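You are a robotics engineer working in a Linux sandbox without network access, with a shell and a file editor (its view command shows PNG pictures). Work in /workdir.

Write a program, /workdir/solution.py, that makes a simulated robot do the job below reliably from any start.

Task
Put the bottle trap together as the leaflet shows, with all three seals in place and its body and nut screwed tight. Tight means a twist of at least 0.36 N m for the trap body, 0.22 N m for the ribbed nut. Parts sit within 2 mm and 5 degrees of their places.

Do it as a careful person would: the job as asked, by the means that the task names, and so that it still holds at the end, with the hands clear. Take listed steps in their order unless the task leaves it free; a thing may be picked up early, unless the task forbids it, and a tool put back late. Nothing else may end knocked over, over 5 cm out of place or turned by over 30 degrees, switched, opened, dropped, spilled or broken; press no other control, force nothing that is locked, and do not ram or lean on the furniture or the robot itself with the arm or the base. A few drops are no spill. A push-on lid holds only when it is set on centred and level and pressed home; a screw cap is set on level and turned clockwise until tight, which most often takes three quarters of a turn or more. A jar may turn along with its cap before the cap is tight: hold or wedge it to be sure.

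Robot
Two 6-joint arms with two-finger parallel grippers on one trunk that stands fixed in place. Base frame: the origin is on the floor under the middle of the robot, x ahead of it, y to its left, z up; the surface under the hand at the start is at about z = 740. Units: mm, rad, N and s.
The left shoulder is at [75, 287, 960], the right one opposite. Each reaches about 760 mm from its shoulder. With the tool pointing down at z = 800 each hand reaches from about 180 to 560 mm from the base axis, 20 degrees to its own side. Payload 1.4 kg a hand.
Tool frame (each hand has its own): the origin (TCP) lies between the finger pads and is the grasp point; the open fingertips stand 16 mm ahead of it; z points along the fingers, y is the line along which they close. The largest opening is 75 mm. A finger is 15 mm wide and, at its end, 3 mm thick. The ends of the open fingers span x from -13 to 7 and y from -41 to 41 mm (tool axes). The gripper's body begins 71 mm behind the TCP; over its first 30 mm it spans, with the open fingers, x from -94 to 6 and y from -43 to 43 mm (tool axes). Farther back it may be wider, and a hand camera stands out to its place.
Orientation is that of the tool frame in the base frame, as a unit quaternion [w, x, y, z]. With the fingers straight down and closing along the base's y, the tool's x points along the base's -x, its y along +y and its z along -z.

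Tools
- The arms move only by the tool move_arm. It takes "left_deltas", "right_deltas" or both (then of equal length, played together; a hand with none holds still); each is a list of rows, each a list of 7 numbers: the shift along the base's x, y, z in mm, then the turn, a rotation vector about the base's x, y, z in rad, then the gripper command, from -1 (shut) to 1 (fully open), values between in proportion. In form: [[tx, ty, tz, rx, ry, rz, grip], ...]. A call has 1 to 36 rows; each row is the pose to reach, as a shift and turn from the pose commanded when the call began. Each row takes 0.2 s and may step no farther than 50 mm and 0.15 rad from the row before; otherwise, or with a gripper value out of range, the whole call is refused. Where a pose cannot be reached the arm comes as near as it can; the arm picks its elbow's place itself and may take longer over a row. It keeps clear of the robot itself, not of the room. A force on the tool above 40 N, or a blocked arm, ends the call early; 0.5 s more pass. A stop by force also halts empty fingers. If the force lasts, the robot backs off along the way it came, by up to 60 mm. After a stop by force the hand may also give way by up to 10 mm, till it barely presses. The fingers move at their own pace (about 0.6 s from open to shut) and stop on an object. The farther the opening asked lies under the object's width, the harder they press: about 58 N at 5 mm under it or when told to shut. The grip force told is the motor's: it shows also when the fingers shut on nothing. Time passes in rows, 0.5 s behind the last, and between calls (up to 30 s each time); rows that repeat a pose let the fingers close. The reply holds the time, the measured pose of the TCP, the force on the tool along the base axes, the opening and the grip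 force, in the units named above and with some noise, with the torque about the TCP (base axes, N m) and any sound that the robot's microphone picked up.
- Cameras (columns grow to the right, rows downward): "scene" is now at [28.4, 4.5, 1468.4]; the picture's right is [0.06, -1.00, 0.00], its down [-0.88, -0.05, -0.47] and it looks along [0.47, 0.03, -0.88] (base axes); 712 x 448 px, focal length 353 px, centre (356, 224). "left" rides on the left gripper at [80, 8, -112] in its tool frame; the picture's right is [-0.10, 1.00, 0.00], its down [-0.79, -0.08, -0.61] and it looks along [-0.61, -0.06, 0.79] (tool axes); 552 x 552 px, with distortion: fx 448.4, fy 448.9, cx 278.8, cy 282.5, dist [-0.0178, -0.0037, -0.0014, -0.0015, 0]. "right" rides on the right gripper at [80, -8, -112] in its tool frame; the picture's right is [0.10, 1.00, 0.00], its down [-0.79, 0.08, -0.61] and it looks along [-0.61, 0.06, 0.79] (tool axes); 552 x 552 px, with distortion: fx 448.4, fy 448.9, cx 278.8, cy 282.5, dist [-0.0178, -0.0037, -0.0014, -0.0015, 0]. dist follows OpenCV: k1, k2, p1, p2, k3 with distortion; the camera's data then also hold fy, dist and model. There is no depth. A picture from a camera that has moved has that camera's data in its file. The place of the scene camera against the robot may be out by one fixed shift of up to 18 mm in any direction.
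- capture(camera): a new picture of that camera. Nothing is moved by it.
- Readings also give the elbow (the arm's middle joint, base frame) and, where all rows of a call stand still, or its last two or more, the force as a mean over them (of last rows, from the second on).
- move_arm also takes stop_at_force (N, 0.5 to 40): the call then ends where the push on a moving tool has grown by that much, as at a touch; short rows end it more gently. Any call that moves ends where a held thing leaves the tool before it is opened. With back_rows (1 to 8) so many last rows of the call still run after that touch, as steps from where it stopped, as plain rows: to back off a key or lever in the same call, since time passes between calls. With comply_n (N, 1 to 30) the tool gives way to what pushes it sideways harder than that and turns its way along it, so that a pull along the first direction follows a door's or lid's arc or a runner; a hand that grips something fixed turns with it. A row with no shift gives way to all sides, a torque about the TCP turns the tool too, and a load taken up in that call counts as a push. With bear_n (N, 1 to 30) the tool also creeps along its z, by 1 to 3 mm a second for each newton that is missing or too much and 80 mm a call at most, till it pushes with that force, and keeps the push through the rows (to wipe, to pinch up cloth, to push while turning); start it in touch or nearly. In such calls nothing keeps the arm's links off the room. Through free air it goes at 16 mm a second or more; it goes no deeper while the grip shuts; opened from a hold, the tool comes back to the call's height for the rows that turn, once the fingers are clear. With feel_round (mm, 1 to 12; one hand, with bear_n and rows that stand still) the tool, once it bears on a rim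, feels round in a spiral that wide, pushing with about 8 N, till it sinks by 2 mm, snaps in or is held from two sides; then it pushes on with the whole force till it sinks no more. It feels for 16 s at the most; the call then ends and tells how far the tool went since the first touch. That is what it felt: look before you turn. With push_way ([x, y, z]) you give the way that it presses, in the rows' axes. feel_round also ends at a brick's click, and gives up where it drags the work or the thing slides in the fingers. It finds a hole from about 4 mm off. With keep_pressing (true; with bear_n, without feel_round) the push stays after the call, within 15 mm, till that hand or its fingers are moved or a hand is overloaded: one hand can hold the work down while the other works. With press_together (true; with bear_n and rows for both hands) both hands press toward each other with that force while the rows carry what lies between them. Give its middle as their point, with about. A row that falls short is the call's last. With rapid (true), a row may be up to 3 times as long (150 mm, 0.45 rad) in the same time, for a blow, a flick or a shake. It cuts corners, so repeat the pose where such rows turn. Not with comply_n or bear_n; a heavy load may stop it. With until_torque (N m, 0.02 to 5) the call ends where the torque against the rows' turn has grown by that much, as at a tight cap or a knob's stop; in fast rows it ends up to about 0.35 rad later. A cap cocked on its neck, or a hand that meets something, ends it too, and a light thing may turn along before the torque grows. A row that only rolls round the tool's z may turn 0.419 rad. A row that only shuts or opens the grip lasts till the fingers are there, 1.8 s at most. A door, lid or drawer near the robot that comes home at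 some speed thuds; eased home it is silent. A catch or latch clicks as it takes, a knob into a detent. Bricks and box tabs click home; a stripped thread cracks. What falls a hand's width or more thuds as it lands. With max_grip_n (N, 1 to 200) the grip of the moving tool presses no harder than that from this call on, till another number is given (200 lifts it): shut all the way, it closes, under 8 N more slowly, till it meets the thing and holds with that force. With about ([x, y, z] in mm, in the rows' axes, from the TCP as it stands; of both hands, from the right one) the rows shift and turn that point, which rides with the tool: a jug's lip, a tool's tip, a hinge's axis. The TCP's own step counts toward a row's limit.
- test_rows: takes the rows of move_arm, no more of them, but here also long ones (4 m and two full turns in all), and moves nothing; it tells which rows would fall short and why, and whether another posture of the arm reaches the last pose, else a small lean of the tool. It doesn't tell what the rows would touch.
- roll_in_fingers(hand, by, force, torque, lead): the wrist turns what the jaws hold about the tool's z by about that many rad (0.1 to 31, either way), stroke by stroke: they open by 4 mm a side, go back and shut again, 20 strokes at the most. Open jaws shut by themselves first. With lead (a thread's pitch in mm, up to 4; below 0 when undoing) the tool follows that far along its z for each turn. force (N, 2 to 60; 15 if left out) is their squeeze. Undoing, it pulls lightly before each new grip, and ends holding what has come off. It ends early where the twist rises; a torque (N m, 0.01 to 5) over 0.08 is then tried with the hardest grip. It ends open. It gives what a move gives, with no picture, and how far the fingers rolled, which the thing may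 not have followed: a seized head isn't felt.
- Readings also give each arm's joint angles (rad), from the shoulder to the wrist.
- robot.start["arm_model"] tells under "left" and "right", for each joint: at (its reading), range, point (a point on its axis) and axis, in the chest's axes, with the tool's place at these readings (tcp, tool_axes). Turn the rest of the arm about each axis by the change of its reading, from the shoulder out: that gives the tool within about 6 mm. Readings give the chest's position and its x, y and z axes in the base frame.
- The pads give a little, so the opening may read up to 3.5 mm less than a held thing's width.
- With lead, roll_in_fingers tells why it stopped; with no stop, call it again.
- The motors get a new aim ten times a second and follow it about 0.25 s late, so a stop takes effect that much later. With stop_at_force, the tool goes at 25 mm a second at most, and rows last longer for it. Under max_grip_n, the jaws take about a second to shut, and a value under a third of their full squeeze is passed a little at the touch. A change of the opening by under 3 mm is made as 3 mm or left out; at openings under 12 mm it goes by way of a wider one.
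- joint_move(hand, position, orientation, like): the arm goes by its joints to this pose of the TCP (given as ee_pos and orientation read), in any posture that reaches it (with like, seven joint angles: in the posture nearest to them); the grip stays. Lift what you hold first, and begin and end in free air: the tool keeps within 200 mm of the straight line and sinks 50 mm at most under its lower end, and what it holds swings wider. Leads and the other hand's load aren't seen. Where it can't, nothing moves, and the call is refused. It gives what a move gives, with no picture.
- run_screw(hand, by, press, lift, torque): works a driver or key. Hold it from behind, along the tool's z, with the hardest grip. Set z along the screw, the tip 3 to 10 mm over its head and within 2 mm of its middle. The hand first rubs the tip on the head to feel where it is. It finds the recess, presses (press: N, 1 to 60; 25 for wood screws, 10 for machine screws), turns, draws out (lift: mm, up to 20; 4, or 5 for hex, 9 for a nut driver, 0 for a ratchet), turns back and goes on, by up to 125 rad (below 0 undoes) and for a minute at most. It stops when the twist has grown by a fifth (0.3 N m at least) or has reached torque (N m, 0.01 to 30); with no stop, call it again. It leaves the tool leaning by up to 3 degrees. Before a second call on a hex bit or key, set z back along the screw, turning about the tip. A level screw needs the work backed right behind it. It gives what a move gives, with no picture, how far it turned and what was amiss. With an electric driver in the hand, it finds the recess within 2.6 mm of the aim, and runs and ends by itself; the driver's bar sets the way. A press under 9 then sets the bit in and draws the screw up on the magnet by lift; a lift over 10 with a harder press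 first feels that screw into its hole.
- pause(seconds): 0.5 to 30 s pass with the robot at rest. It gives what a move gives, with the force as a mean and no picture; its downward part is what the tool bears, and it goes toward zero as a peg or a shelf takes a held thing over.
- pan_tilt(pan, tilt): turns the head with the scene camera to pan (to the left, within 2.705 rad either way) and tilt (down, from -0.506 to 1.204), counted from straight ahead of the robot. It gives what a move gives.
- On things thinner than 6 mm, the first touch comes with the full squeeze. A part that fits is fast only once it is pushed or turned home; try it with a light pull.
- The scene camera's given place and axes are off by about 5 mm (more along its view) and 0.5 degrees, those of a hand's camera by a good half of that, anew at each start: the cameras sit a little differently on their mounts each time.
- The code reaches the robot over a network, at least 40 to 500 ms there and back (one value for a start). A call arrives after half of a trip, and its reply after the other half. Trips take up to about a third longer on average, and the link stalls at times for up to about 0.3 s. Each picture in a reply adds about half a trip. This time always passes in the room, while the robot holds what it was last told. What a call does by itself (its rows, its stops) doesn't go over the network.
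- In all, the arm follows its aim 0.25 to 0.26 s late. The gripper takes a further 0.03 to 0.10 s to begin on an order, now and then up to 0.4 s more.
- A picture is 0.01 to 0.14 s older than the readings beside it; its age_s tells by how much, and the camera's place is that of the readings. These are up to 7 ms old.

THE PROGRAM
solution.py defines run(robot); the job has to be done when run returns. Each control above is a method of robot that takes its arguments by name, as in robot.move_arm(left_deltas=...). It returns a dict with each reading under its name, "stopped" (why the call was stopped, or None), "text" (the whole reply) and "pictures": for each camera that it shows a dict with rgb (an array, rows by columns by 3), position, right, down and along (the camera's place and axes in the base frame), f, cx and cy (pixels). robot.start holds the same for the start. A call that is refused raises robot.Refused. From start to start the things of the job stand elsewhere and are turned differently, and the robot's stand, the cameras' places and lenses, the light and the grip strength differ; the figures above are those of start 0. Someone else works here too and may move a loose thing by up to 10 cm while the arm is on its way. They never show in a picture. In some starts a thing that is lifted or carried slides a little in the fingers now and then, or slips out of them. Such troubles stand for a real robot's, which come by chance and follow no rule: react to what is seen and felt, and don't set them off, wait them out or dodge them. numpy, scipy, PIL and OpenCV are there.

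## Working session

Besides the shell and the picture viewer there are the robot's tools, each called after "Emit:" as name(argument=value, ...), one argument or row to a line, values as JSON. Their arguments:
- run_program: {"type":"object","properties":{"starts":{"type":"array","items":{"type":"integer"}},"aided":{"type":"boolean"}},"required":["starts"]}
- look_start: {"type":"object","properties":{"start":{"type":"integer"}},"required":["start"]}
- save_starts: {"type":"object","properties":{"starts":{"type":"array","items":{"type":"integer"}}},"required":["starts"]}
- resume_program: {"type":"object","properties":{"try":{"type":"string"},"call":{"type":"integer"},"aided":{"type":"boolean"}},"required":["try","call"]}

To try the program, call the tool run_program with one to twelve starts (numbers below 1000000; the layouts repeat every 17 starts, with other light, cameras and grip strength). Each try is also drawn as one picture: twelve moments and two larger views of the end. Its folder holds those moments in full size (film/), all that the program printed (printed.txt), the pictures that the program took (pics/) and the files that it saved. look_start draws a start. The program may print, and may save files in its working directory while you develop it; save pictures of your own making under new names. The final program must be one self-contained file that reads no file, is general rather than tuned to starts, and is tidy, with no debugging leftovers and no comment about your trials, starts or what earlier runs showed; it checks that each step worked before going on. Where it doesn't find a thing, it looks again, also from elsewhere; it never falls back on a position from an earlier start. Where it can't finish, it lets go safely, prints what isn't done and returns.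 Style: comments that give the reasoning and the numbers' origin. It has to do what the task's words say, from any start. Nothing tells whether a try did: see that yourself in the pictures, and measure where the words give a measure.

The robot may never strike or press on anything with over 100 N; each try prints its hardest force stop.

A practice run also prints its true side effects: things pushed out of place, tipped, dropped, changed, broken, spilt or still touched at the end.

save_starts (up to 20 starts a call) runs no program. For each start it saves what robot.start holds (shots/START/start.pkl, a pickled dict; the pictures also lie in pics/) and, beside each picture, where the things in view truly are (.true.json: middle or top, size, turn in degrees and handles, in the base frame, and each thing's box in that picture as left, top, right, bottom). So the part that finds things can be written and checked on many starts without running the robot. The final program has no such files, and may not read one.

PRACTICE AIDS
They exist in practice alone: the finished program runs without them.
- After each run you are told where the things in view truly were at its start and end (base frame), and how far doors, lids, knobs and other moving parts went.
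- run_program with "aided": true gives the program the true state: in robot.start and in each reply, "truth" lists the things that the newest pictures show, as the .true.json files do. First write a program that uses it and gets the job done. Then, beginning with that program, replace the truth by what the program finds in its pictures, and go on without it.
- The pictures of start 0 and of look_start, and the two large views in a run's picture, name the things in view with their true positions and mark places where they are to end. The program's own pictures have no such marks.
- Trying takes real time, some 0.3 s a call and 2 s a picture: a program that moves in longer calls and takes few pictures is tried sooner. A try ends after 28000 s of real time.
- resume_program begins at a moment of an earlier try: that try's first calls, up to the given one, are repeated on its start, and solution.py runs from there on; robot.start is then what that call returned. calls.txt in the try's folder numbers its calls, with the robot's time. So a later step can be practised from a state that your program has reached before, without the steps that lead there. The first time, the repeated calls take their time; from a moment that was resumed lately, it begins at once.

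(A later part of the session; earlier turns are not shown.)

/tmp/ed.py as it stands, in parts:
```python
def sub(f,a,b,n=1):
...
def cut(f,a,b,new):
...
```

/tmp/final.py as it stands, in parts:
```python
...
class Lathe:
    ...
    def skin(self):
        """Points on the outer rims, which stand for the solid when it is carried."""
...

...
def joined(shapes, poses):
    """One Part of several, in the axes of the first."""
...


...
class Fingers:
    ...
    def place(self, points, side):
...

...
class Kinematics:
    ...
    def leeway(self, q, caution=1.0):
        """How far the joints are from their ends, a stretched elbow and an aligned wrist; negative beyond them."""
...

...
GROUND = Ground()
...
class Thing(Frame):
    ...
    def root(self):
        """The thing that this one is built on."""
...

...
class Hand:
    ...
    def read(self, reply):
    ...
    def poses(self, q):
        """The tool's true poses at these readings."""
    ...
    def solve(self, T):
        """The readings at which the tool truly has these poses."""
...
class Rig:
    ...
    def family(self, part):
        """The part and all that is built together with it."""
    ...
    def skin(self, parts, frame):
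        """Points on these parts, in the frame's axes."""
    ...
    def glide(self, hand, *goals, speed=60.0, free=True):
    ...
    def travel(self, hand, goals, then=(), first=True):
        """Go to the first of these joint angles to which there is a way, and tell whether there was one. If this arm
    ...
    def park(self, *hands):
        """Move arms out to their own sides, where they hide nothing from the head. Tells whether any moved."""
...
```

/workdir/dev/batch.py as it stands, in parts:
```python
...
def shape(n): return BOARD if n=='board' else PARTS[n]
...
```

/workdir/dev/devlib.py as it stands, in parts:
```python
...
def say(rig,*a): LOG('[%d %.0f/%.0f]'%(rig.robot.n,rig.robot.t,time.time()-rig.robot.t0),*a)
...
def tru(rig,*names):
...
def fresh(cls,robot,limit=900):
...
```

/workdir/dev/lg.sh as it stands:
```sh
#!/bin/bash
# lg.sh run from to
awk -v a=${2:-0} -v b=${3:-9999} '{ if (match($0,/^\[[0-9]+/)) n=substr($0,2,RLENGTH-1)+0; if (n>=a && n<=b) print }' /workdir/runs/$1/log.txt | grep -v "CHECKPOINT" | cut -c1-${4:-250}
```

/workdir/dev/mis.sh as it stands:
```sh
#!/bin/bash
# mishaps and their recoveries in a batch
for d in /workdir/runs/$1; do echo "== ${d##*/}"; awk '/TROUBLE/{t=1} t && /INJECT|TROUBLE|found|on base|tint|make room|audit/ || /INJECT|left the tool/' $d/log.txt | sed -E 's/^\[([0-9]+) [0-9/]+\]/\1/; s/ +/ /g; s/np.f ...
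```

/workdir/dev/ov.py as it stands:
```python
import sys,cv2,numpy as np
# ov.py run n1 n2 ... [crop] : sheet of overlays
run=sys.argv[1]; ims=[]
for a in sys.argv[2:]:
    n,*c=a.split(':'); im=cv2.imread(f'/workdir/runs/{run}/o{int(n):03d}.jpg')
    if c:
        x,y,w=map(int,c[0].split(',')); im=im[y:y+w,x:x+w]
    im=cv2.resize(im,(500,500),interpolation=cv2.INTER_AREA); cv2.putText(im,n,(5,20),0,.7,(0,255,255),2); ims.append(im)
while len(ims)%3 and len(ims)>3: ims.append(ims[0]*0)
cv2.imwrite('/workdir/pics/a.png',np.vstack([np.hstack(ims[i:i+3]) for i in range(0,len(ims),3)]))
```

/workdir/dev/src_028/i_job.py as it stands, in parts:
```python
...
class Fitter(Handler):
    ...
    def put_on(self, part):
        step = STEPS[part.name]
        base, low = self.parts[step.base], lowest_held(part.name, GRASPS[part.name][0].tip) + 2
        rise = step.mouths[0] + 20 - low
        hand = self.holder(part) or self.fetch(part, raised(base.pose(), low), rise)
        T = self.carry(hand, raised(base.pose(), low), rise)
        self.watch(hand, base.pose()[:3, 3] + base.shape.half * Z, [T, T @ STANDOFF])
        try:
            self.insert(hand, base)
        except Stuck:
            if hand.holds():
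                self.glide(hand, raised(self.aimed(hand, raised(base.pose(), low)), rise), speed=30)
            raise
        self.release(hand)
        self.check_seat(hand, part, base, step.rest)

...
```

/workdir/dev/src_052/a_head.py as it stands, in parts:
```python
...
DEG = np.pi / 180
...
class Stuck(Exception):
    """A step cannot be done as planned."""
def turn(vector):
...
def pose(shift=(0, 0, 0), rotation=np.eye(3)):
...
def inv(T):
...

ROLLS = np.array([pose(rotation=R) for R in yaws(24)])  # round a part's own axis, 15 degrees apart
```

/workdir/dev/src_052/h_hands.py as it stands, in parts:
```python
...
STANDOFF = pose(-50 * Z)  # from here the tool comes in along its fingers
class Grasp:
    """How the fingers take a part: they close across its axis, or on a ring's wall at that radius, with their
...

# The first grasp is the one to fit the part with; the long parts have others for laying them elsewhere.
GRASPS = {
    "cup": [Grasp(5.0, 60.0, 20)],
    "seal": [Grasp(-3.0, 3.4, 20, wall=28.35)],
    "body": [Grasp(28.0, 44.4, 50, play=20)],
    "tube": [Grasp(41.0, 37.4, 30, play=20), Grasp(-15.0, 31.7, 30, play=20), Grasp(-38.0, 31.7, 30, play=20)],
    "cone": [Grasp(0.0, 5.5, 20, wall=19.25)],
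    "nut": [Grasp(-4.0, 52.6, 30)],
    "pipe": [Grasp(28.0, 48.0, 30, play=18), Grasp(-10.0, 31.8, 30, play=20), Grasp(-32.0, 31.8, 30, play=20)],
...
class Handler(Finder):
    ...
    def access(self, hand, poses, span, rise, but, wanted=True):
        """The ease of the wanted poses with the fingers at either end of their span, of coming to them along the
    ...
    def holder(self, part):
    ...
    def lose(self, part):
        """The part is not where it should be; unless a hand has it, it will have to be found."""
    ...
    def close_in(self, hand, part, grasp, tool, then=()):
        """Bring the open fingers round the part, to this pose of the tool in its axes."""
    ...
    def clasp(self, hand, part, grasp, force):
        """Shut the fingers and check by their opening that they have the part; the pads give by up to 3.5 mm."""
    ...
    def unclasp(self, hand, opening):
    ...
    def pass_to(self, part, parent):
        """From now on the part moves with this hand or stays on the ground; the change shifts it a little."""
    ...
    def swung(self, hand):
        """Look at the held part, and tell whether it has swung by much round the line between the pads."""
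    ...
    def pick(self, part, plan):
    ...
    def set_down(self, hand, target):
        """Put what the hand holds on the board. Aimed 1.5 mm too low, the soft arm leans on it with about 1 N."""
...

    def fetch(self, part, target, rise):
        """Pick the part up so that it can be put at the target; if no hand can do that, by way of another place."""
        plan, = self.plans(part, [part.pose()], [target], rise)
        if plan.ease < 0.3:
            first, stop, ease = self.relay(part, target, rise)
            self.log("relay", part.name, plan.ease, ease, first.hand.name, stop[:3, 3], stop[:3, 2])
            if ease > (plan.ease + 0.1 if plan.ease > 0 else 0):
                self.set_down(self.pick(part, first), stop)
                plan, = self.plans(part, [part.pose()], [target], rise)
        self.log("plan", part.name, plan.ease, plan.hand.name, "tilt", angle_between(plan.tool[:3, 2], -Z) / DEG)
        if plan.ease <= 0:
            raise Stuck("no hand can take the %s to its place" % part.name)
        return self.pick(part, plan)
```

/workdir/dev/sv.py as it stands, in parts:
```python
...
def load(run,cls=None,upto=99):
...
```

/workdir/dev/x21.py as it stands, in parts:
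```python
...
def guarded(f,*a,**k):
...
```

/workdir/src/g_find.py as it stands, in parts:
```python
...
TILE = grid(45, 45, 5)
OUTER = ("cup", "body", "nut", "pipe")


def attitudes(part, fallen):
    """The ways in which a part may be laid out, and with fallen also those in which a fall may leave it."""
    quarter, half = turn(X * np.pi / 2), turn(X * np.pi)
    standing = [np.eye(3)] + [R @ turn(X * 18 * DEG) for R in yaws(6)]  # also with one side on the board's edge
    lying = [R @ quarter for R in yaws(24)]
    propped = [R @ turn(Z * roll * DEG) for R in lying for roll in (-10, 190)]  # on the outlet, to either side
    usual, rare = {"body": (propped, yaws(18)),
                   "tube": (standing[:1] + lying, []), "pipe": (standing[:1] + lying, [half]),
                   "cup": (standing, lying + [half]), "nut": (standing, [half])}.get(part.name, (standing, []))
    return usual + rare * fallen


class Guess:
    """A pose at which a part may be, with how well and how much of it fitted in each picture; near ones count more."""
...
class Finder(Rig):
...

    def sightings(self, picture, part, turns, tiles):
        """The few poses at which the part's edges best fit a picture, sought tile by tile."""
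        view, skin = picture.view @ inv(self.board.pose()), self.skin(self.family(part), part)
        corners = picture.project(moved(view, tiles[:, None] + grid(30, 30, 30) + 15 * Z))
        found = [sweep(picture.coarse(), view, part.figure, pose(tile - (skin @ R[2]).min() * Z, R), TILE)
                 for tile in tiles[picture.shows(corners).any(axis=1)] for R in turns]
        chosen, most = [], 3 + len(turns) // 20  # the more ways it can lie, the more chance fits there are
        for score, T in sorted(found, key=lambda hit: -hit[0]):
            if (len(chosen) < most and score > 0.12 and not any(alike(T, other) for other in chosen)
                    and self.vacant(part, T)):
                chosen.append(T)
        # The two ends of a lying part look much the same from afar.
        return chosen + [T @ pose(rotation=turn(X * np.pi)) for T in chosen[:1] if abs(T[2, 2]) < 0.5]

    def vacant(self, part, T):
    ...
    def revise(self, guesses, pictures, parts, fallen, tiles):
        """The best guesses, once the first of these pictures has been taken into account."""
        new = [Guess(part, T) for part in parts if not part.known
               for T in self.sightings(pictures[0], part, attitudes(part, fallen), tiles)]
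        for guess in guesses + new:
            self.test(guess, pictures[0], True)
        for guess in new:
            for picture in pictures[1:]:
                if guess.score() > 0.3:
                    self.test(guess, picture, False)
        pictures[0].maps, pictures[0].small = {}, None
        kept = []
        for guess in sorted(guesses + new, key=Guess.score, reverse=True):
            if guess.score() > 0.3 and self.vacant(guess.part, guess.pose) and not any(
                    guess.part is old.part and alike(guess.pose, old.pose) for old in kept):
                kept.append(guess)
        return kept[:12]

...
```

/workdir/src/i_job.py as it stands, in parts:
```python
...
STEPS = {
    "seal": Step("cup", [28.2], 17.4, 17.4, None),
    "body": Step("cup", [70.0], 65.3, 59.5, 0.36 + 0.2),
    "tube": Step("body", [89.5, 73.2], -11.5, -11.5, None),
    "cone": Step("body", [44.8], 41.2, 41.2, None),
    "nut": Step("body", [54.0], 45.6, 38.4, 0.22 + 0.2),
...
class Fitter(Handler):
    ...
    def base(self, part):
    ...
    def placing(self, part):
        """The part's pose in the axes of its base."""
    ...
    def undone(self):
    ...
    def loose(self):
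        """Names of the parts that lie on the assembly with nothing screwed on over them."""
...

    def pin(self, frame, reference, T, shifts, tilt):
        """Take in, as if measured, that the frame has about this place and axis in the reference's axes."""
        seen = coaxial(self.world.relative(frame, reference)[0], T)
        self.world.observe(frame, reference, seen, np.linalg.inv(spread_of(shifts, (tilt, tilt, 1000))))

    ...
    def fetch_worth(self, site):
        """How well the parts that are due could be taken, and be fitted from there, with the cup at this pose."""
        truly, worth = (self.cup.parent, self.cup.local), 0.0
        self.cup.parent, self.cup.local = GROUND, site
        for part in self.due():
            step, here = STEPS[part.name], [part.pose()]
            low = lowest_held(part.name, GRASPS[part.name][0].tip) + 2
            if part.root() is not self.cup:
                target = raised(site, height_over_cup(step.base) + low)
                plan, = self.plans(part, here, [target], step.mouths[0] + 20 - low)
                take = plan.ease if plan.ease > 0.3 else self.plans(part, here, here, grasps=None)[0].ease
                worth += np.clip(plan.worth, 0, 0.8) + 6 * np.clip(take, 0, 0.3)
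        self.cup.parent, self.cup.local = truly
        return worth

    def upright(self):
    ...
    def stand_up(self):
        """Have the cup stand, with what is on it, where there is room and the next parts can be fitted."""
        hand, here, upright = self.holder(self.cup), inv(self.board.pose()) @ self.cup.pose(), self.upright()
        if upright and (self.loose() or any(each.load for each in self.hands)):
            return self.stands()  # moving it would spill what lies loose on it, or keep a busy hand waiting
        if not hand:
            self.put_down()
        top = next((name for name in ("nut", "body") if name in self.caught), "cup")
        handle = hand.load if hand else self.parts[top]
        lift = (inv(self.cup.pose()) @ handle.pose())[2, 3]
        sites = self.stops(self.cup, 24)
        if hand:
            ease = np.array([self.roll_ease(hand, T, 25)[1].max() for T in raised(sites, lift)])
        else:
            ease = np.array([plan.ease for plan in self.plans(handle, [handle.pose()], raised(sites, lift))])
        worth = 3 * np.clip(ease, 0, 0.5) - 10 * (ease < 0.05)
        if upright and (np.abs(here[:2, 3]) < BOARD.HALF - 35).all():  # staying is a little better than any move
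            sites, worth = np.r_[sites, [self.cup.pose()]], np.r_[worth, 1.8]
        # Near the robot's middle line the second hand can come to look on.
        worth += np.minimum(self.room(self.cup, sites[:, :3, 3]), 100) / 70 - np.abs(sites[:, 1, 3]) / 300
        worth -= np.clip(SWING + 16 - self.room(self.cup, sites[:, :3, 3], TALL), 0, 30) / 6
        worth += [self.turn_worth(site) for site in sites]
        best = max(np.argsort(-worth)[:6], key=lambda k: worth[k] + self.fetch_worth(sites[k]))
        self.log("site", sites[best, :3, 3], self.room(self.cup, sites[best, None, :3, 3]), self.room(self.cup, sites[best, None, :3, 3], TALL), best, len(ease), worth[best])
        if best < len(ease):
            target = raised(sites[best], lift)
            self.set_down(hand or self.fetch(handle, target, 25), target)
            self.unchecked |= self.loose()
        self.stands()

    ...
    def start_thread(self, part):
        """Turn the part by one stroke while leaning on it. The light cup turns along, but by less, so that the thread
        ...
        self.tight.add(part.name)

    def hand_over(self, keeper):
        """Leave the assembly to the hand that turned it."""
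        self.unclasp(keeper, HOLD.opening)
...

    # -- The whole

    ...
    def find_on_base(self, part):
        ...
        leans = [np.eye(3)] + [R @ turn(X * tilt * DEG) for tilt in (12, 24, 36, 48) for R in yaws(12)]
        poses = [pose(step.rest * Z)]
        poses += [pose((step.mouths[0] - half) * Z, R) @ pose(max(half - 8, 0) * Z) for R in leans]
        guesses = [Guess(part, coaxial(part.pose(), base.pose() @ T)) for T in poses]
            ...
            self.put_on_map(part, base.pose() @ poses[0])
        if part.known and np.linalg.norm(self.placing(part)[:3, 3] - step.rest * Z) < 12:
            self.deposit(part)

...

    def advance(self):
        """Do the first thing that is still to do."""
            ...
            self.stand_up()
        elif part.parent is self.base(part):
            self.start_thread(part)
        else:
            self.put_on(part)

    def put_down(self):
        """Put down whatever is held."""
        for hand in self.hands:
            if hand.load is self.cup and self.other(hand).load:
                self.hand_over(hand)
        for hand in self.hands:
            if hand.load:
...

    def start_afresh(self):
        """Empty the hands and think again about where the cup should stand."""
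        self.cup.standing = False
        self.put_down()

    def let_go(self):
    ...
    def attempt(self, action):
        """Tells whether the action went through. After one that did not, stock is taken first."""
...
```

```bash
cd /workdir; dev/mis.sh '052_*' 150 11; dev/lg.sh 052_start157 150 199 220 | grep -v "TRUTH\|looks" | head -50;  dev/lg.sh 052_start161 270 290 260 | head -20
```

```text
== 052_start153
82 INJECT seal 4 4 [450.7 66.7 812.6] [-0. 0. 1.]
84 TROUBLE ('a part slipped out of the fingers')
92 on base seal [0.59, 0.6, 0.61, 0.61, 0.61, 0.62, 0.62, 0.62] [-0.4 0.1 -0.5] [-1.4 0.3]
223 INJECT tube 10 13 [342.4 80.8 901.5] [-0. 0. 1.]
225 TROUBLE ('a part slipped out of the fingers')
234 on base tube [0.18, 0.24, 0.29, 0.3, 0.3, 0.31, 0.31, 0.38] [0. 0.2 7.3] [-4.6 2.8]
234 tint 1.14 37.83
== 052_start154
275 INJECT nut 10 45 [342.6 -3.4 881.6] [ 0. -0. 1.]
283 INJECT nut 5 14 [335.8 -9.7 885.4] [0.1 0. 1. ]
285 TROUBLE ('a part slipped out of the fingers')
299 found body 0.46 [-117.3 183.6 23.6] [ 5.3 8.5 -0.8] []
== 052_start155
243 INJECT cone 5 24 [289.6 36.4 787. ] [0. 0.1 1. ]
245 TROUBLE ('a part slipped out of the fingers')
250 found cone 0.87 [115.5 -52.8 12.1] [ 0.1 0. 10. ] []
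284 INJECT nut 4 5 [371. 327.4 756.9] [-0. -0. 1.]
286 TROUBLE ('a part slipped out of the fingers')
292 found nut 0.66 [-195.9 -6. 8.3] [-0. -0.1 10. ] 
== 052_start156
103 INJECT body 4 44 [400.4 59.6 842.3] [0. 0. 1.]
283 INJECT nut 43 44 [397.1 81.3 881.6] [0. 0. 1.]
294 TROUBLE ('the cup is not where it was')
299 TROUBLE ('the cup is not where it was')
== 052_start157
 TEXT 41 ['stopped in row 8 (left hand): the held thing left the tool; the commanded pose is now the measured one']
41 TROUBLE ('a part slipped out of the fingers')
47 found cup 0.66 [-162.5 38.3 24.9] [ 0. -0. 10.] 
171 INJECT body 15 29 [498.6 265.7 866.3] [ 0. -0. 1.]
173 TROUBLE ('a part slipped out of the fingers')
179 found body 0.65 [ -6.7 -93.7 28.2] [-9.8 -1.7 -0.4] []
183 TROUBLE ('the body is not where it was')
184 audit pipe
188 found body 0.56 [-17.1 -88.4 30.1] [-10. -0. 0.] 
192 found pipe 0.77 [ 21.3 -143.8 14.8] [-9.9 1.5 -0.4] 
192 TROUBLE ('no hand can take the body to its place')
== 052_start159
38 INJECT cup 20 23 [471. 1.1 797.5] [-0. 0. 1.]
40 TROUBLE ('a part slipped out of the fingers')
46 found cup 0.64 [-198. -77.4 26. ] [-0. 0. 10.] 
54 INJECT cup 18 22 [381.9 167.6 798.1] [-0. -0. 1.]
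56 TROUBLE ('a part slipped out of the fingers')
62 found cup 0.63 [-224.6 -93.5 24.6] [-0. -0. 10.] 
== 052_start160
47 INJECT cup 8 11 [546.7 114.6 792.1] [ 0.4 -0. 0.9]
49 TROUBLE ('a part slipped out of the fingers')
56 found cup 0.74 [-14.9 -54.3 28.6] [-9.8 -2.1 0.6] 
 TEXT 127 ['stopped in row 5 (left hand): the held thing left the tool; the commanded pose is now the measured one']
127 TROUBLE ('a part slipped out of the fingers')
135 found body 0.66 [-190.6 88.5 30.5] [ 4.6 -8.9 -0.4] 
197 INJECT body 20 35 [353.4 -36.7 864.5] [0. 0. 1.]
 TEXT 198 ['stopped in row 6 (right hand): the held thing left the tool; the commanded pose is now the measured one']
198 TROUBLE ('a part slipped out of the fingers')
204 found body 0.66 [-15.1 -62.8 93.3] [-0.1 -0. 10. ] []
 TEXT 276 ['stopped in row 7 (right hand): the held thing left the tool; the commanded pose is now the measured one']
== 052_start161
77 INJECT body 7 21 [471.7 -38.1 794.6] [-0.9 0.4 0.2]
79 TROUBLE ('a part slipped out of the fingers')
86 found body 0.6 [-219.4 182.9 16.4] [-6.5 7.6 -0.3] 
263 INJECT nut 22 23 [ 410.5 -185.7 780.1] [ 0. -0. 1.]
265 TROUBLE ('a part slipped out of the fingers')
274 on base nut [0.32, 0.33, 0.34, 0.35, 0.35, 0.36, 0.37, 0.37] [ -0.9 -0.5 -16.5] [-0.5 -8.6]
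279 found nut 0.72 [-164.5 32. 8.8] [ 0.2 -0.1 -10. ] 
279 TROUBLE ('no hand can take the nut to its place')
280 TROUBLE ('no hand can take the nut to its place')
281 TROUBLE ('no hand can take the nut to its place')
282 TROUBLE ('no hand can take the nut to its place')
[151 289/479] second body 0.67 0.39 [-187.2 -156.4   96.5]
[151 289/479] align body [-0.3 -0.5 73.5] [-0.3 -0.6] [-0.   0.1]
[152 291/483] lower body 64.3 [ 0.4  0.1 65.2] [0.3 0.6 1.4]
[157 295/490] seat body 0.69 [-0.1  0.5  0.1] [0.5 0.2]
[160 306/500] close in body 0.67
[162 309/503] close in body 0.59
[164 313/508] clasp body 43.7 52.6
[170 332/541] lifted body 0.72 21.88 1.71
[171 339/556] INJECT body 15 29 [498.6 265.7 866.3] [ 0. -0.  1.]
[173 344/563] TROUBLE Stuck('a part slipped out of the fingers') False
[177 352/569] snapshot [ 28.7 -43.2  15. ] 370 43 left
[179 358/576] snapshot [ -6.7 -93.1  27.6] 260 14 left
[179 358/579] found body 0.65 [ -6.7 -93.7  28.2] [-9.8 -1.7 -0.4] []
[179 358/580] site [472.4 143.9 777. ] [112.9] [112.9] 2 17 5.69
[179 358/580] plan body 0.31 left tilt 75.0
[181 368/590] close in body 0.58
[183 370/595] outlet 0 9 [-10.4  -7.8  -4.8]
[183 370/596] close in body 0.0
[183 370/596] TROUBLE Stuck('the body is not where it was') False
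[184 373/601] audit pipe
[186 376/606] snapshot [  36.1 -129.3   15. ] 370 44 left
[188 381/613] snapshot [-17.7 -89.4  32.4] 260 18 left
[188 381/615] found body 0.56 [-17.1 -88.4  30.1] [-10.  -0.   0.] [(0.3, 'body')]
[190 385/620] snapshot [  63.7 -127.3   15. ] 370 44 left
[192 392/628] snapshot [  21.4 -143.6   14.5] 260 17 left
[192 392/628] found pipe 0.77 [  21.3 -143.8   14.8] [-9.9  1.5 -0.4] [(0.62, 'pipe')]
[192 392/629] site [451.7 135.1 777. ] [108.6] [182.5] 2 18 -5.22
[192 392/630] relay body -1.0 -1.0 left [390.5 269.5 842.1] [0. 0. 1.]
[192 392/630] plan body -1.0 left tilt 165.0
[192 392/630] TROUBLE Stuck('no hand can take the body to its place') False
[193 397/635] site [451.7 135.1 777. ] [108.6] [182.5] 2 18 -5.22
[193 397/636] relay body -1.0 -1.0 left [390.5 269.5 842.1] [0. 0. 1.]
[193 397/636] plan body -1.0 left tilt 165.0
[193 397/636] TROUBLE Stuck('no hand can take the body to its place') False
[194 401/639] site [451.7 135.1 777. ] [108.6] [182.5] 2 18 -5.22
[194 401/640] relay body -1.0 -1.0 left [390.5 269.5 842.1] [0. 0. 1.]
[194 401/640] plan body -1.0 left tilt 165.0
[194 401/640] TROUBLE Stuck('no hand can take the body to its place') False
[195 404/643] site [451.7 135.1 777. ] [108.6] [182.5] 2 18 -5.22
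[195 404/645] relay body -1.0 -1.0 left [390.5 269.5 842.1] [0. 0. 1.]
[195 404/645] plan body -1.0 left tilt 165.0
[195 404/645] TROUBLE Stuck('no hand can take the body to its place') False
[196 408/648] site [451.7 135.1 777. ] [108.6] [182.5] 2 18 -5.22
[196 408/649] relay body -1.0 -1.0 left [390.5 269.5 842.1] [0. 0. 1.]
[196 408/649] plan body -1.0 left tilt 165.0
[196 408/649] TROUBLE Stuck('no hand can take the body to its place') False
[197 412/652] site [451.7 135.1 777. ] [108.6] [182.5] 2 18 -5.22
[197 412/654] relay body -1.0 -1.0 left [390.5 269.5 842.1] [0. 0. 1.]
[197 412/654] plan body -1.0 left tilt 165.0
[197 412/654] TROUBLE Stuck('no hand can take the body to its place') False
[272 560/935] looks [('body', [0.63, 0.6])]
[274 560/942] on base nut [0.32, 0.33, 0.34, 0.35, 0.35, 0.36, 0.37, 0.37] [ -0.9  -0.5 -16.5] [-0.5 -8.6]
[277 572/949] snapshot [-140.4 -110.3   15. ] 370 44 left
[279 577/954] snapshot [-164.5   33.2    8.5] 260 16 left
[279 577/954] found nut 0.72 [-164.5   32.     8.8] [  0.2  -0.1 -10. ] [(0.57, 'nut')]
[279 577/954] TRUTH cup [263, 72, 777] t0 @279; seal [262, 73, 794] t0 @279; tube [262, 72, 825] t0 @279; cone [263, 73, 877] t0 @279; pipe [206, -242, 791] t0 @279; washer [284, -305, 761] t0 @279; body [266, 60, 836] t0 @279; nut [366, 55, 759] t180 @279;
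[279 577/955] relay nut -1.04 -1.04 left [386.3 119.8 759.1] [0. 0. 1.]
[279 577/955] plan nut -1.04 left tilt 165.0
[279 577/955] TROUBLE Stuck('no hand can take the nut to its place') False
[279 577/955] TRUTH cup [263, 72, 777] t0 @279; seal [262, 73, 794] t0 @279; tube [262, 72, 825] t0 @279; cone [263, 73, 877] t0 @279; pipe [206, -242, 791] t0 @279; washer [284, -305, 761] t0 @279; body [266, 60, 836] t0 @279; nut [366, 55, 759] t180 @279;
[280 580/959] relay nut -1.04 -1.04 left [386.3 119.8 759.1] [0. 0. 1.]
[280 580/959] plan nut -1.04 left tilt 165.0
[280 580/959] TROUBLE Stuck('no hand can take the nut to its place') False
[280 580/959] TRUTH cup [263, 72, 777] t0 @280; seal [262, 73, 794] t0 @280; tube [262, 72, 825] t0 @280; cone [263, 73, 877] t0 @280; pipe [206, -242, 791] t0 @280; washer [284, -305, 761] t0 @280; body [266, 60, 836] t0 @280; nut [366, 55, 759] t180 @280;
[281 583/960] TRUTH cup [263, 72, 777] t0 @281; seal [262, 73, 794] t0 @281; tube [262, 72, 825] t0 @281; cone [263, 73, 877] t0 @281; pipe [206, -242, 791] t0 @281; washer [284, -305, 761] t0 @281; body [266, 60, 836] t0 @281; nut [366, 55, 759] t180 @281;
[281 583/960] TRUTH cup [263, 72, 777] t0 @281; seal [262, 73, 794] t0 @281; tube [262, 72, 825] t0 @281; cone [263, 73, 877] t0 @281; pipe [206, -242, 791] t0 @281; washer [284, -305, 761] t0 @281; body [266, 60, 836] t0 @281; nut [366, 55, 759] t180 @281;
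[281 583/962] relay nut -1.04 -1.04 left [386.3 119.9 759.1] [0. 0. 1.]
[281 583/962] plan nut -1.04 left tilt 165.0
[281 583/962] TROUBLE Stuck('no hand can take the nut to its place') False
[281 583/962] TRUTH cup [263, 72, 777] t0 @281; seal [262, 73, 794] t0 @281; tube [262, 72, 825] t0 @281; cone [263, 73, 877] t0 @281; pipe [206, -242, 791] t0 @281; washer [284, -305, 761] t0 @281; body [266, 60, 836] t0 @281; nut [366, 55, 759] t180 @281;
```

```bash
cd /workdir && cat > /tmp/e6.py <<'EOF'
exec(open('/tmp/ed.py').read())
sub('a_head.py','''# round a part's own axis, 15 degrees apart
''','''# round a part's own axis, 15 degrees apart
FLIP = pose(rotation=turn(X * np.pi))                   # end over end
''')
sub('g_find.py','''    quarter, half = turn(X * np.pi / 2), turn(X * np.pi)
''','''    quarter, half = turn(X * np.pi / 2), FLIP[:3, :3]
''')
sub('g_find.py','''"nut": (standing, [half])}.get(part.name, (standing, []))''','''"nut": (standing, [half])}.get(part.name, (standing, []))''')
sub('g_find.py','''OUTER = ("cup", "body", "nut", "pipe")
''','''OUTER = ("cup", "body", "nut", "pipe")
ONE_WAY = ("cone", "nut")  # the flat parts that have an upper side
''')
sub('g_find.py','''    def sightings(self, picture, part, turns, tiles):
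        """The few poses at which the part's edges best fit a picture, sought tile by tile."""
''','''    def sightings(self, picture, part, fallen, tiles):
        """The few poses at which the part's edges best fit a picture, sought tile by tile."""
        turns = attitudes(part, fallen)
''')
sub('g_find.py','''        # The two ends of a lying part look much the same from afar.
        return chosen + [T @ pose(rotation=turn(X * np.pi)) for T in chosen[:1] if abs(T[2, 2]) < 0.5]
''','''        # The two ends of a lying part look much the same from afar, and so do the two sides of a flat one.
        return chosen + [T @ FLIP for T in chosen[:1] if abs(T[2, 2]) < 0.5 or fallen and part.name in ONE_WAY]
''')
sub('g_find.py','''        new = [Guess(part, T) for part in parts if not part.known
               for T in self.sightings(pictures[0], part, attitudes(part, fallen), tiles)]
''','''        new = [Guess(part, T) for part in parts if not part.known
               for T in self.sightings(pictures[0], part, fallen, tiles)]
''')
sub('h_hands.py','''# The first grasp is the one to fit the part with; the long parts have others for laying them elsewhere.''',
'''# The first grasp is the one to fit the part with. The others are for laying a long part elsewhere, and for a flat one
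# that lies upside down.''')
sub('h_hands.py','"cone": [Grasp(0.0, 5.5, 20, wall=19.25)],','"cone": [Grasp(0.0, 5.5, 20, wall=19.25), Grasp(-10.8, 5.5, 20, wall=19.25)],')
sub('h_hands.py','"nut": [Grasp(-4.0, 52.6, 30)],','"nut": [Grasp(-4.0, 52.6, 30), Grasp(-11.0, 52.6, 30)],')
sub('h_hands.py','''    def fetch(self, part, target, rise):''','''    def pick_plan(self, part):
        """The best Plan just to pick the part up."""
        return self.plans(part, [part.pose()], [part.pose()], grasps=None)[0]

    def upside_down(self, part):
        """Whether a flat part's upper side faces the board, or away from the hand that has it."""
        hand = self.holder(part)
        return part.name in ONE_WAY and part.pose()[:3, 2] @ (hand.pose()[:3, 2] if hand else -Z) > 0.5

    def turn_over(self, part):
        """Pick a flat part up and pass it to the other hand, which takes it from its far side, fingers crosswise."""
        plan = None if self.holder(part) else self.pick_plan(part)
        if plan and plan.ease <= 0:
            raise Stuck("no hand can take the " + part.name)
        hand = self.holder(part) or self.pick(part, plan)
        other, grasp, tool = self.other(hand), GRASPS[part.name][0], inv(part.pose()) @ hand.pose()
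        takes = grasp.poses[(np.abs(grasp.poses[..., :3, 1] @ tool[:3, 1]) < 0.3) & (np.abs(grasp.tilts) < 50 * DEG)]

        def worth(T):
            """Of each way for the other hand to take the part at pose T."""
            ease = self.access(other, T @ takes, grasp.span, 0, [part])
            return ease + np.minimum(other.kin.leeway(other.solve(T @ takes)), 0.6) + 0.3 * takes[:, 2, 2] ** 2

        stations = np.array([pose((x, 0, 880), turn(-Z * hand.side * way * DEG) @ turn(Y * lean * DEG)) @ roll
                             for x in (330, 400) for way in (60, 90) for lean in (90, 110, 130) for roll in ROLLS[::3]])
        ease = self.access(hand, stations @ tool, (hand.width, hand.width + 18), 0, [part])
        best = max(np.argsort(-ease)[:40], key=lambda k: ease[k] + worth(stations[k]).max())
        self.log("turn over", part.name, ease[best], worth(stations[best]).max(), stations[best][:3, 3], stations[best][:3, 2])
        self.park(other)
        if not self.travel(hand, [hand.solve(stations[best] @ tool)]):
            raise Stuck("no way to hold the %s up" % part.name)
        self.swung(hand)
        self.close_in(other, part, grasp, takes[worth(part.pose()).argmax()])
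        self.clasp(other, part, grasp, grasp.force)
        self.hand_over(hand)

    def hand_over(self, hand):
        """Leave what both hands hold to the other one."""
        part = self.other(hand).load
        self.unclasp(hand, min(hand.width + 20, 75))
        self.pass_to(part.root(), self.other(hand))
        self.glide(hand, hand.pose() @ STANDOFF)

    def fetch(self, part, target, rise):''')
cut('i_job.py','''    def hand_over(self, keeper):''','''    # -- The whole''','')
sub('i_job.py','''take = plan.ease if plan.ease > 0.3 else self.plans(part, here, here, grasps=None)[0].ease''','take = plan.ease if plan.ease > 0.3 else self.pick_plan(part).ease')
sub('i_job.py','''            step, here = STEPS[part.name], [part.pose()]
''','''            step = STEPS[part.name]
''')
sub('i_job.py','plan, = self.plans(part, here, [target], step.mouths[0] + 20 - low)','plan, = self.plans(part, [part.pose()], [target], step.mouths[0] + 20 - low)')
sub('i_job.py','''        top = next((name for name in ("nut", "body") if name in self.caught), "cup")
        handle = hand.load if hand else self.parts[top]
''','''        handle = hand.load if hand else self.handle(self.cup)
''')
sub('i_job.py','''    def pin(self, frame''','''    def handle(self, part):
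        """The part by which this one is carried; for the cup, the uppermost that is screwed to it."""
        screwed = [self.parts[name] for name in STEPS if name in self.caught and part is self.cup]
        return screwed[-1] if screwed else part

    def pin(self, frame''')
cut('i_job.py','''                self.put_down()
                stops = self.stops(part, 4)''','''    def advance(self):''','''                self.put_aside(part)

    def put_aside(self, part):
        """Move a part, with what is built on it, to a roomy place."""
        self.put_down()
        handle = self.handle(part)
        stops = self.stops(handle, 4, 0 if part is self.cup else 2)
        plans = self.plans(handle, [handle.pose()], stops, grasps=None)
        plan, stop = max(zip(plans, stops), key=lambda move: move[0].worth)
        self.log("put aside", part.name, plan.ease, stop[:3, 3])
        if plan.ease > 0:
            if part is self.cup:
                self.unchecked |= self.loose()
            self.set_down(self.pick(handle, plan), stop)

''')
sub('i_job.py','''        elif part.parent is self.base(part):
            self.start_thread(part)
''','''        elif part.parent is self.base(part):
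            self.start_thread(part)
        elif self.upside_down(part):
            self.turn_over(part)
            self.put_down()
''')
sub('i_job.py','''            if hand.load is self.cup and self.other(hand).load:
                self.hand_over(hand)
''','''            if hand.load and self.other(hand).load and self.other(hand).load.root() is hand.load:
                self.hand_over(hand)
''')
sub('i_job.py','''        """Empty the hands and think again about where the cup should stand."""
        self.cup.standing = False
        self.put_down()
''','''        """Empty the hands, clear the way to what they need next, and think again about where the cup should stand."""
        self.cup.standing = False
        self.put_down()
        part = self.parts[self.undone()[0]] if self.upright() else self.handle(self.cup)
        if all(other.known for other in self.parts.values()) and self.pick_plan(part).ease < 0.15:
            spot = (part.pose() @ GRASPS[part.name][0].plumb)[:3, 3]
            gaps = {other: np.linalg.norm(self.skin(self.family(other), GROUND) - spot, axis=1).min()
                    for other in self.parts.values() if other is other.root() and other is not part.root()}
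            if min(gaps.values(), default=np.inf) < 130:  # as far as the gripper's body reaches
                self.put_aside(min(gaps, key=gaps.get))
''')
sub('i_job.py','''        poses = [pose(step.rest * Z)]
''','''        poses = [pose(step.rest * Z)] + [pose(step.mouths[0] * Z) @ FLIP] * (part.name in ONE_WAY)
''')
sub('i_job.py','''        if part.known and np.linalg.norm(self.placing(part)[:3, 3] - step.rest * Z) < 12:
''','''        if part.known and np.linalg.norm(self.placing(part)[:3, 3] - step.rest * Z) < 12 and not self.upside_down(part):
''')
EOF
python /tmp/e6.py; python dev/final.py /tmp/final.py
cat > dev/x36.py <<'EOF'
def part(rig):
    rig.attempt(rig.advance); rig.attempt(rig.advance)
    for name in ('cone','nut'):
        p=rig.parts[name]
        # flip it by pretending that it is upside down
        p.local=p.local@FLIP; keep=p.shape; p.shape=joined([keep,keep],[np.eye(4),FLIP]); p.shape.lathes=p.shape.lathes[1:]
        G=GRASPS[name]; GRASPS[name]=[G[0].__class__(G[1].tip+14-{'cone':3,'nut':6}[name],G[0].width,G[0].force,G[0].wall),G[0].__class__(G[0].tip*-1-14,G[0].width,G[0].force,G[0].wall)]
        ok=rig.attempt(lambda:(rig.turn_over(p),rig.put_down()))
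        p.shape=keep; GRASPS[name]=G
        say(rig,'FLIPPED',name,ok); tru(rig,name)
        rig.lose(p); rig.attempt(rig.advance)
        say(rig,'UPSIDE',rig.upside_down(p))
        for _ in range(3):
            if rig.upside_down(p) and p.known: rig.attempt(lambda:(rig.turn_over(p),rig.put_down()))
        tru(rig,name)
        rig.lose(p); rig.attempt(rig.advance)
        say(rig,'UPSIDE',rig.upside_down(p))
def run(robot):
    guarded(part,fresh(Dev,robot,400))
EOF
dev/mk.sh dev/x21.py dev/x36.py
```

```text
unused in edges {'step'}
unused in edges {'step', 'eye'}
unused in edges {'step', 'eye'}
2450 lines; over 120: []
```

Emit:
run_program(
  starts=[1,2],
  aided=true,
)

```text
start 1: the program ran to its end; ended at 336 s after 145 calls; force stops 0; side effects: none; picture: runs/053_start1/film.png
truly, at the start (base frame, mm): trap cup middle [474.0, -28.0, 777.0], turned -57.0 degrees; cup seal middle [283.0, 85.0, 761.0], turned -84.0 degrees; dip tube middle [234.0, -38.0, 798.0], turned 170.0 degrees; cone washer middle [307.0, -134.0, 763.0], turned -84.0 degrees; inlet pipe middle [436.0, -248.0, 791.0], turned -157.0 degrees; flat washer middle [317.0, -224.0, 761.0], turned -84.0 degrees; trap body middle [404.0, 124.0, 779.0], turned -63.0 degrees; ribbed nut middle [264.0, -293.0, 759.0], turned 14.0 degrees; trap parts board middle [345.0, -24.0, 752.0], turned -84.0 degrees; trap leaflet middle [673.0, -15.0, 873.0], turned -83.0 degrees
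truly, at the end (base frame, mm): trap cup middle [474.0, -28.0, 777.0], turned -57.0 degrees; cup seal middle [474.0, -27.0, 794.0], turned -159.0 degrees; dip tube middle [234.0, -38.0, 798.0], turned 170.0 degrees; cone washer middle [237.0, 266.0, 747.0], turned -41.0 degrees; flat washer middle [317.0, -223.0, 761.0], turned -84.0 degrees; trap body middle [404.0, 124.0, 779.0], turned -63.0 degrees; ribbed nut middle [370.0, 210.0, 759.0], turned 58.0 degrees; trap parts board middle [345.0, -24.0, 752.0], turned -84.0 degrees; trap leaflet middle [673.0, -15.0, 873.0], turned -83.0 degrees
Mishap: the cone is not where it was
Mishap: the cone is not where it was
Mishap: the cone is not where it was

start 2: the program ran to its end; ended at 262 s after 143 calls; force stops 0; side effects: trap nut is still touched; picture: runs/053_start2/film.png
truly, at the start (base frame, mm): trap cup middle [295.0, 143.0, 777.0], turned -113.0 degrees; cup seal middle [317.0, 254.0, 761.0], turned -96.0 degrees; dip tube middle [405.0, 174.0, 798.0], turned 169.0 degrees; cone washer middle [294.0, 35.0, 763.0], turned -96.0 degrees; inlet pipe middle [392.0, -138.0, 791.0], turned 28.0 degrees; flat washer middle [285.0, -54.0, 761.0], turned -96.0 degrees; trap body middle [491.0, 130.0, 773.0], turned -67.0 degrees; ribbed nut middle [370.0, 330.0, 759.0], turned -31.0 degrees; trap parts board middle [355.0, 135.0, 752.0], turned -96.0 degrees; trap leaflet middle [683.0, 97.0, 873.0], turned -83.0 degrees
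truly, at the end (base frame, mm): trap cup middle [295.0, 143.0, 777.0], turned -113.0 degrees; cup seal middle [295.0, 143.0, 794.0], turned -172.0 degrees; dip tube middle [405.0, 174.0, 798.0], turned 169.0 degrees; cone washer middle [193.0, -276.0, 744.0], turned 176.0 degrees; flat washer middle [285.0, -54.0, 761.0], turned -96.0 degrees; trap body middle [491.0, 130.0, 773.0], turned -67.0 degrees; ribbed nut middle [320.0, 49.0, 841.0], turned 44.0 degrees; trap parts board middle [355.0, 135.0, 752.0], turned -96.0 degrees; trap leaflet middle [683.0, 97.0, 873.0], turned -83.0 degrees
Mishap: the cone is not where it was
Mishap: the cone is not where it was
Mishap: the cone is not where it was
Mishap: the fingers missed the cone
Mishap: a part slipped out of the fingers
Mishap: no way to take the nut to its place
```

```bash
cd /workdir; for r in 053_start1 053_start2; do echo == $r; dev/lg.sh $r 26 200 170 | grep -v "TRUTH cup\|looks\|snapshot\|align\|end " | head -75; done
```

```text
== 053_start1
[26 87/99] found body 0.55 [-153.4   71.    28.5] [-9.  -4.3 -0.3] [(0.44, 'body'), (0.31, 'pipe'), (0.31, 'body')]
[31 102/115] found washer 0.86 [194.8 -49.9  10.9] [ 0.2  0.2 10. ] [(0.71, 'pipe'), (0.41, 'nut'), (0.35, 'nut')]
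[31 102/115] found pipe 0.71 [232.3  66.7  39.6] [-0.1 -0.  10. ] [(0.41, 'nut'), (0.35, 'nut')]
[35 112/125] found nut 0.63 [ 257.9 -110.9    6.5] [-0.3 -0.  10. ] [(0.39, 'nut'), (0.33, 'nut')]
[38 122/137] close in cone 0.85
[40 125/140] close in cone 0.78
[43 132/147] clasp cone 6.0 20.3
[45 134/151] held cone [ 0.3  2.1  0.   1.6 -3.6 -1.8]
[45 134/151] turn over cone 1.0 1.53 [400.   0. 880.] [ 0.  -0.9 -0.3]
[49 145/170] close in cone None
[49 145/170] TROUBLE Stuck('the cone is not where it was') False
[49 145/170] FLIPPED cone False
[49 145/170] TRUTH cone [396.0, -2.0, 883.0] tilt 70 yaw 3.0 @49;
[50 148/174] UPSIDE True
[50 148/175] turn over cone 1.0 1.53 [400.   0. 880.] [ 0.  -0.9 -0.3]
[54 154/185] swing cone 40 [1.9 2.  2.5 2.5 1.8 3.7 3.3 3.4 3.2 3.3 1.7 4.9 4.8 4.1 3.7]
[56 160/193] close in cone None
[56 160/193] TROUBLE Stuck('the cone is not where it was') False
[57 163/198] turn over cone 1.0 1.52 [400.   0. 880.] [ 0.  -0.9 -0.3]
[61 169/209] swing cone 60 [1.9 2.2 2.5 2.5 2.2 3.7 3.4 3.2 3.1 4.  2.1 4.9 4.9 5.  4. ]
[63 174/216] close in cone 0.44
[65 177/222] close in cone 0.78
[71 189/239] clasp cone 0.0 2.0
[73 192/245] TROUBLE Stuck('the cone is not where it was') False
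[73 192/245] TRUTH cone [397.0, -1.0, 880.0] tilt 72 yaw 2.0 @73;
[74 194/249] plan seal 1.0 right tilt 15.0
[77 202/264] close in seal 0.84
[79 205/270] close in seal 0.83
[84 215/286] clasp seal 2.2 51.2
[86 217/292] held seal [ 0.4  0.8  2.4  0.3  0.8 -0.2]
[86 217/292] carry seal 1.0
[100 242/350] clings seal 0.03
[102 242/355] seat seal 0.9 [-0.2  0.3 -0.5] [-0.7 -0.3]
[102 242/355] UPSIDE False
[104 248/365] close in nut 0.69
[106 252/371] close in nut 0.65
[108 256/380] clasp nut 52.6 30.3
[110 258/388] held nut [ 1.4  1.6  0.9 -0.8  0.2 -1.6]
[110 258/388] turn over nut 1.0 1.39 [400.   0. 880.] [0.5 0.9 0. ]
   TEXT 114 ['heard: thud']
[115 275/429] close in nut 0.63
[117 278/435] close in nut 0.67
[120 284/443] clasp nut 52.9 30.6
[123 289/452] carry nut 0.2
[131 307/479] set down nut 0.69 [-0.2 -0.7 -1.2 -0.6 -0.5 75.4]
[131 307/479] FLIPPED nut True
[131 307/479] TRUTH nut [370.0, 210.0, 759.0] tilt 180 yaw 58.0 @131;
[131 307/479] audit cone
[141 327/502] found cone 0.88 [-302.2  -74.3    2.2] [-0.1  1.1  9.9] [(0.73, 'cone'), (0.35, 'cone')]
[141 327/502] UPSIDE False
[141 327/502] TRUTH nut [370.0, 210.0, 759.0] tilt 180 yaw 58.0 @141;
[145 335/511] found nut 0.68 [-230.    50.9    9. ] [ -0.2   0.1 -10. ] [(0.53, 'nut')]
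[145 335/511] UPSIDE True
== 053_start2
[38 79/91] found cup 0.69 [ -0.7 -58.7  25.3] [-0.  0. 10.] []
[41 89/103] close in cone 0.85
[43 91/107] close in cone 0.8
[46 97/113] clasp cone 5.9 22.0
[48 99/116] held cone [-2.1  0.8  1.1 -0.1 -0.4  3.5]
[48 99/116] turn over cone -0.34 1.73 [400.   0. 880.] [0. 1. 0.]
[52 108/138] close in cone None
[52 108/138] TROUBLE Stuck('the cone is not where it was') False
[52 108/138] FLIPPED cone False
[52 108/138] TRUTH cone [403.0, 5.0, 872.0] tilt 89 yaw -179.0 @52;
[53 110/141] UPSIDE True
[53 110/141] turn over cone -0.36 1.75 [400.   0. 880.] [0. 1. 0.]
[58 124/162] close in cone 0.8
[61 128/170] close in cone None
[61 128/170] TROUBLE Stuck('the cone is not where it was') False
[62 130/174] turn over cone -0.32 1.75 [400.   0. 880.] [0. 1. 0.]
[67 140/192] close in cone None
[67 140/192] TROUBLE Stuck('the cone is not where it was') False
[68 142/196] turn over cone -0.13 1.75 [400.   0. 880.] [0. 1. 0.]
[72 148/209] swing cone 60 [1.9 2.  2.3 2.3 2.  3.6 3.2 3.4 3.5 3.4 3.5 3.5 3.5 3.6 3. ]
[74 154/219] close in cone 0.95
[76 156/223] close in cone 0.97
[82 166/237] clasp cone 0.7 34.5
[84 168/242] TROUBLE Stuck('the fingers missed the cone') False
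[84 168/242] TRUTH cone [412.0, -3.0, 880.0] tilt 91 yaw 5.0 @84;
[85 170/245] plan seal 1.0 left tilt 15.0
[87 177/258] close in seal 0.92
[89 179/263] close in seal 0.92
[93 186/275] clasp seal 1.8 22.2
[95 187/280] held seal [ 0.1 -0.5  0.1  1.8  1.5  0.1]
[95 187/280] carry seal 1.0
   TEXT 96 ['stopped in row 9 (left hand): the held thing left the tool; the commanded pose is now the measured one']
[96 190/286] TROUBLE Stuck('a part slipped out of the fingers') False
[96 190/286] UPSIDE True
[100 197/298] close in nut 0.72
[102 199/302] close in nut 0.64
[104 202/310] clasp nut 53.2 26.3
[106 204/316] held nut [ 0.   1.1  1.1 -0.3  0.6 -7. ]
[106 204/316] turn over nut 0.64 1.52 [400.   0. 880.] [ 0.5 -0.9  0. ]
   TEXT 110 ['heard: thud']
[111 220/352] close in nut 0.57
[113 223/358] close in nut 0.52
[115 226/364] clasp nut 52.8 31.9
[118 230/370] carry nut -0.18
[118 230/370] TROUBLE Stuck('no way to take the nut to its place') False
[118 230/370] FLIPPED nut False
[118 230/370] TRUTH nut [405.0, 6.0, 879.0] tilt 89 yaw 30.0 @118;
[121 236/380] found seal 0.88 [-91.8 -73.9   7.1] [-1.8 -0.1  9.8] []
[121 236/380] UPSIDE False
[121 236/380] TRUTH nut [406.0, 6.0, 879.0] tilt 89 yaw 30.0 @121;
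[121 236/381] plan seal 1.0 left tilt 0.0
[123 239/387] close in seal 0.87
[125 241/391] close in seal 0.87
[127 245/398] clasp seal 2.8 22.6
[129 247/402] held seal [-0.1  0.3  0.8 -1.1  0.   0.2]
[129 247/402] carry seal 1.0
[141 261/440] clings seal 0.08
[143 261/444] seat seal 0.91 [ 0.5 -0.2 -1.2] [-1.4 -1.5]
[143 261/444] UPSIDE False
```

```bash
cd /workdir && python dev/ov.py 053_start1 45 48 49 53 63 65; python dev/tr.py 053_start1 43 56 cone
```

```text
43 move_arm  left 1 [319.4, -137.8, 784.7] F[-1.0, 2.2, 1.3] w6.0 cone [309.0, -137.0, 764.0] t4 y-77.0;
44 move_arm  left 5 [320.3, -137.8, 807.9] F[1.6, -1.4, -1.3] w6.0 cone [309.0, -137.0, 787.0] t4 y-77.0;
45 capture left cone [309.0, -137.0, 787.0] t4 y-77.0;
46 move_arm  left 16 [384.1, 17.1, 878.6] F[1.0, -0.1, -1.8] w6.0 cone [396.0, -2.0, 882.0] t70 y3.0;
47 capture left cone [396.0, -2.0, 883.0] t70 y3.0;
48 move_arm  right 17 [364.5, -62.6, 903.1] F[-0.6, 0.6, 3.4] w19.4 cone [396.0, -2.0, 883.0] t70 y3.0;
49 capture right cone [396.0, -2.0, 883.0] t70 y3.0;
50 pause  cone [396.0, -2.0, 883.0] t70 y3.0;
51 move_arm  right 17 [249.0, -296.7, 990.9] F[0.2, 0.0, -1.0] w19.4 cone [396.0, -2.0, 883.0] t70 y3.0;
52 move_arm  left 2 [382.7, 17.8, 875.5] F[-0.1, 0.9, -1.0] w6.0 cone [395.0, -1.0, 879.0] t69 y3.0;
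53 capture left cone [396.0, -2.0, 879.0] t69 y3.0;
54 capture left cone [396.0, -2.0, 879.0] t69 y3.0;
55 move_arm  right 17 [363.0, -60.4, 901.5] F[0.4, -0.2, 2.1] w19.4 cone [396.0, -2.0, 880.0] t69 y3.0;
56 capture right cone [396.0, -2.0, 880.0] t69 y3.0;[ WARN:0@0.047] global loadsave.cpp:275 findDecoder imread_('/workdir/runs/053_start1/o048.jpg'): can't open/read file: check file path/integrity
Traceback (most recent call last):
  File "/workdir/dev/ov.py", line 8, in <module>
    im=cv2.resize(im,(500,500),interpolation=cv2.INTER_AREA); cv2.putText(im,n,(5,20),0,.7,(0,255,255),2); ims.append(im)
cv2.error: OpenCV(4.12.0) /io/opencv/modules/imgproc/src/resize.cpp:4208: error: (-215:Assertion failed) !ssize.empty() in function 'resize'
```

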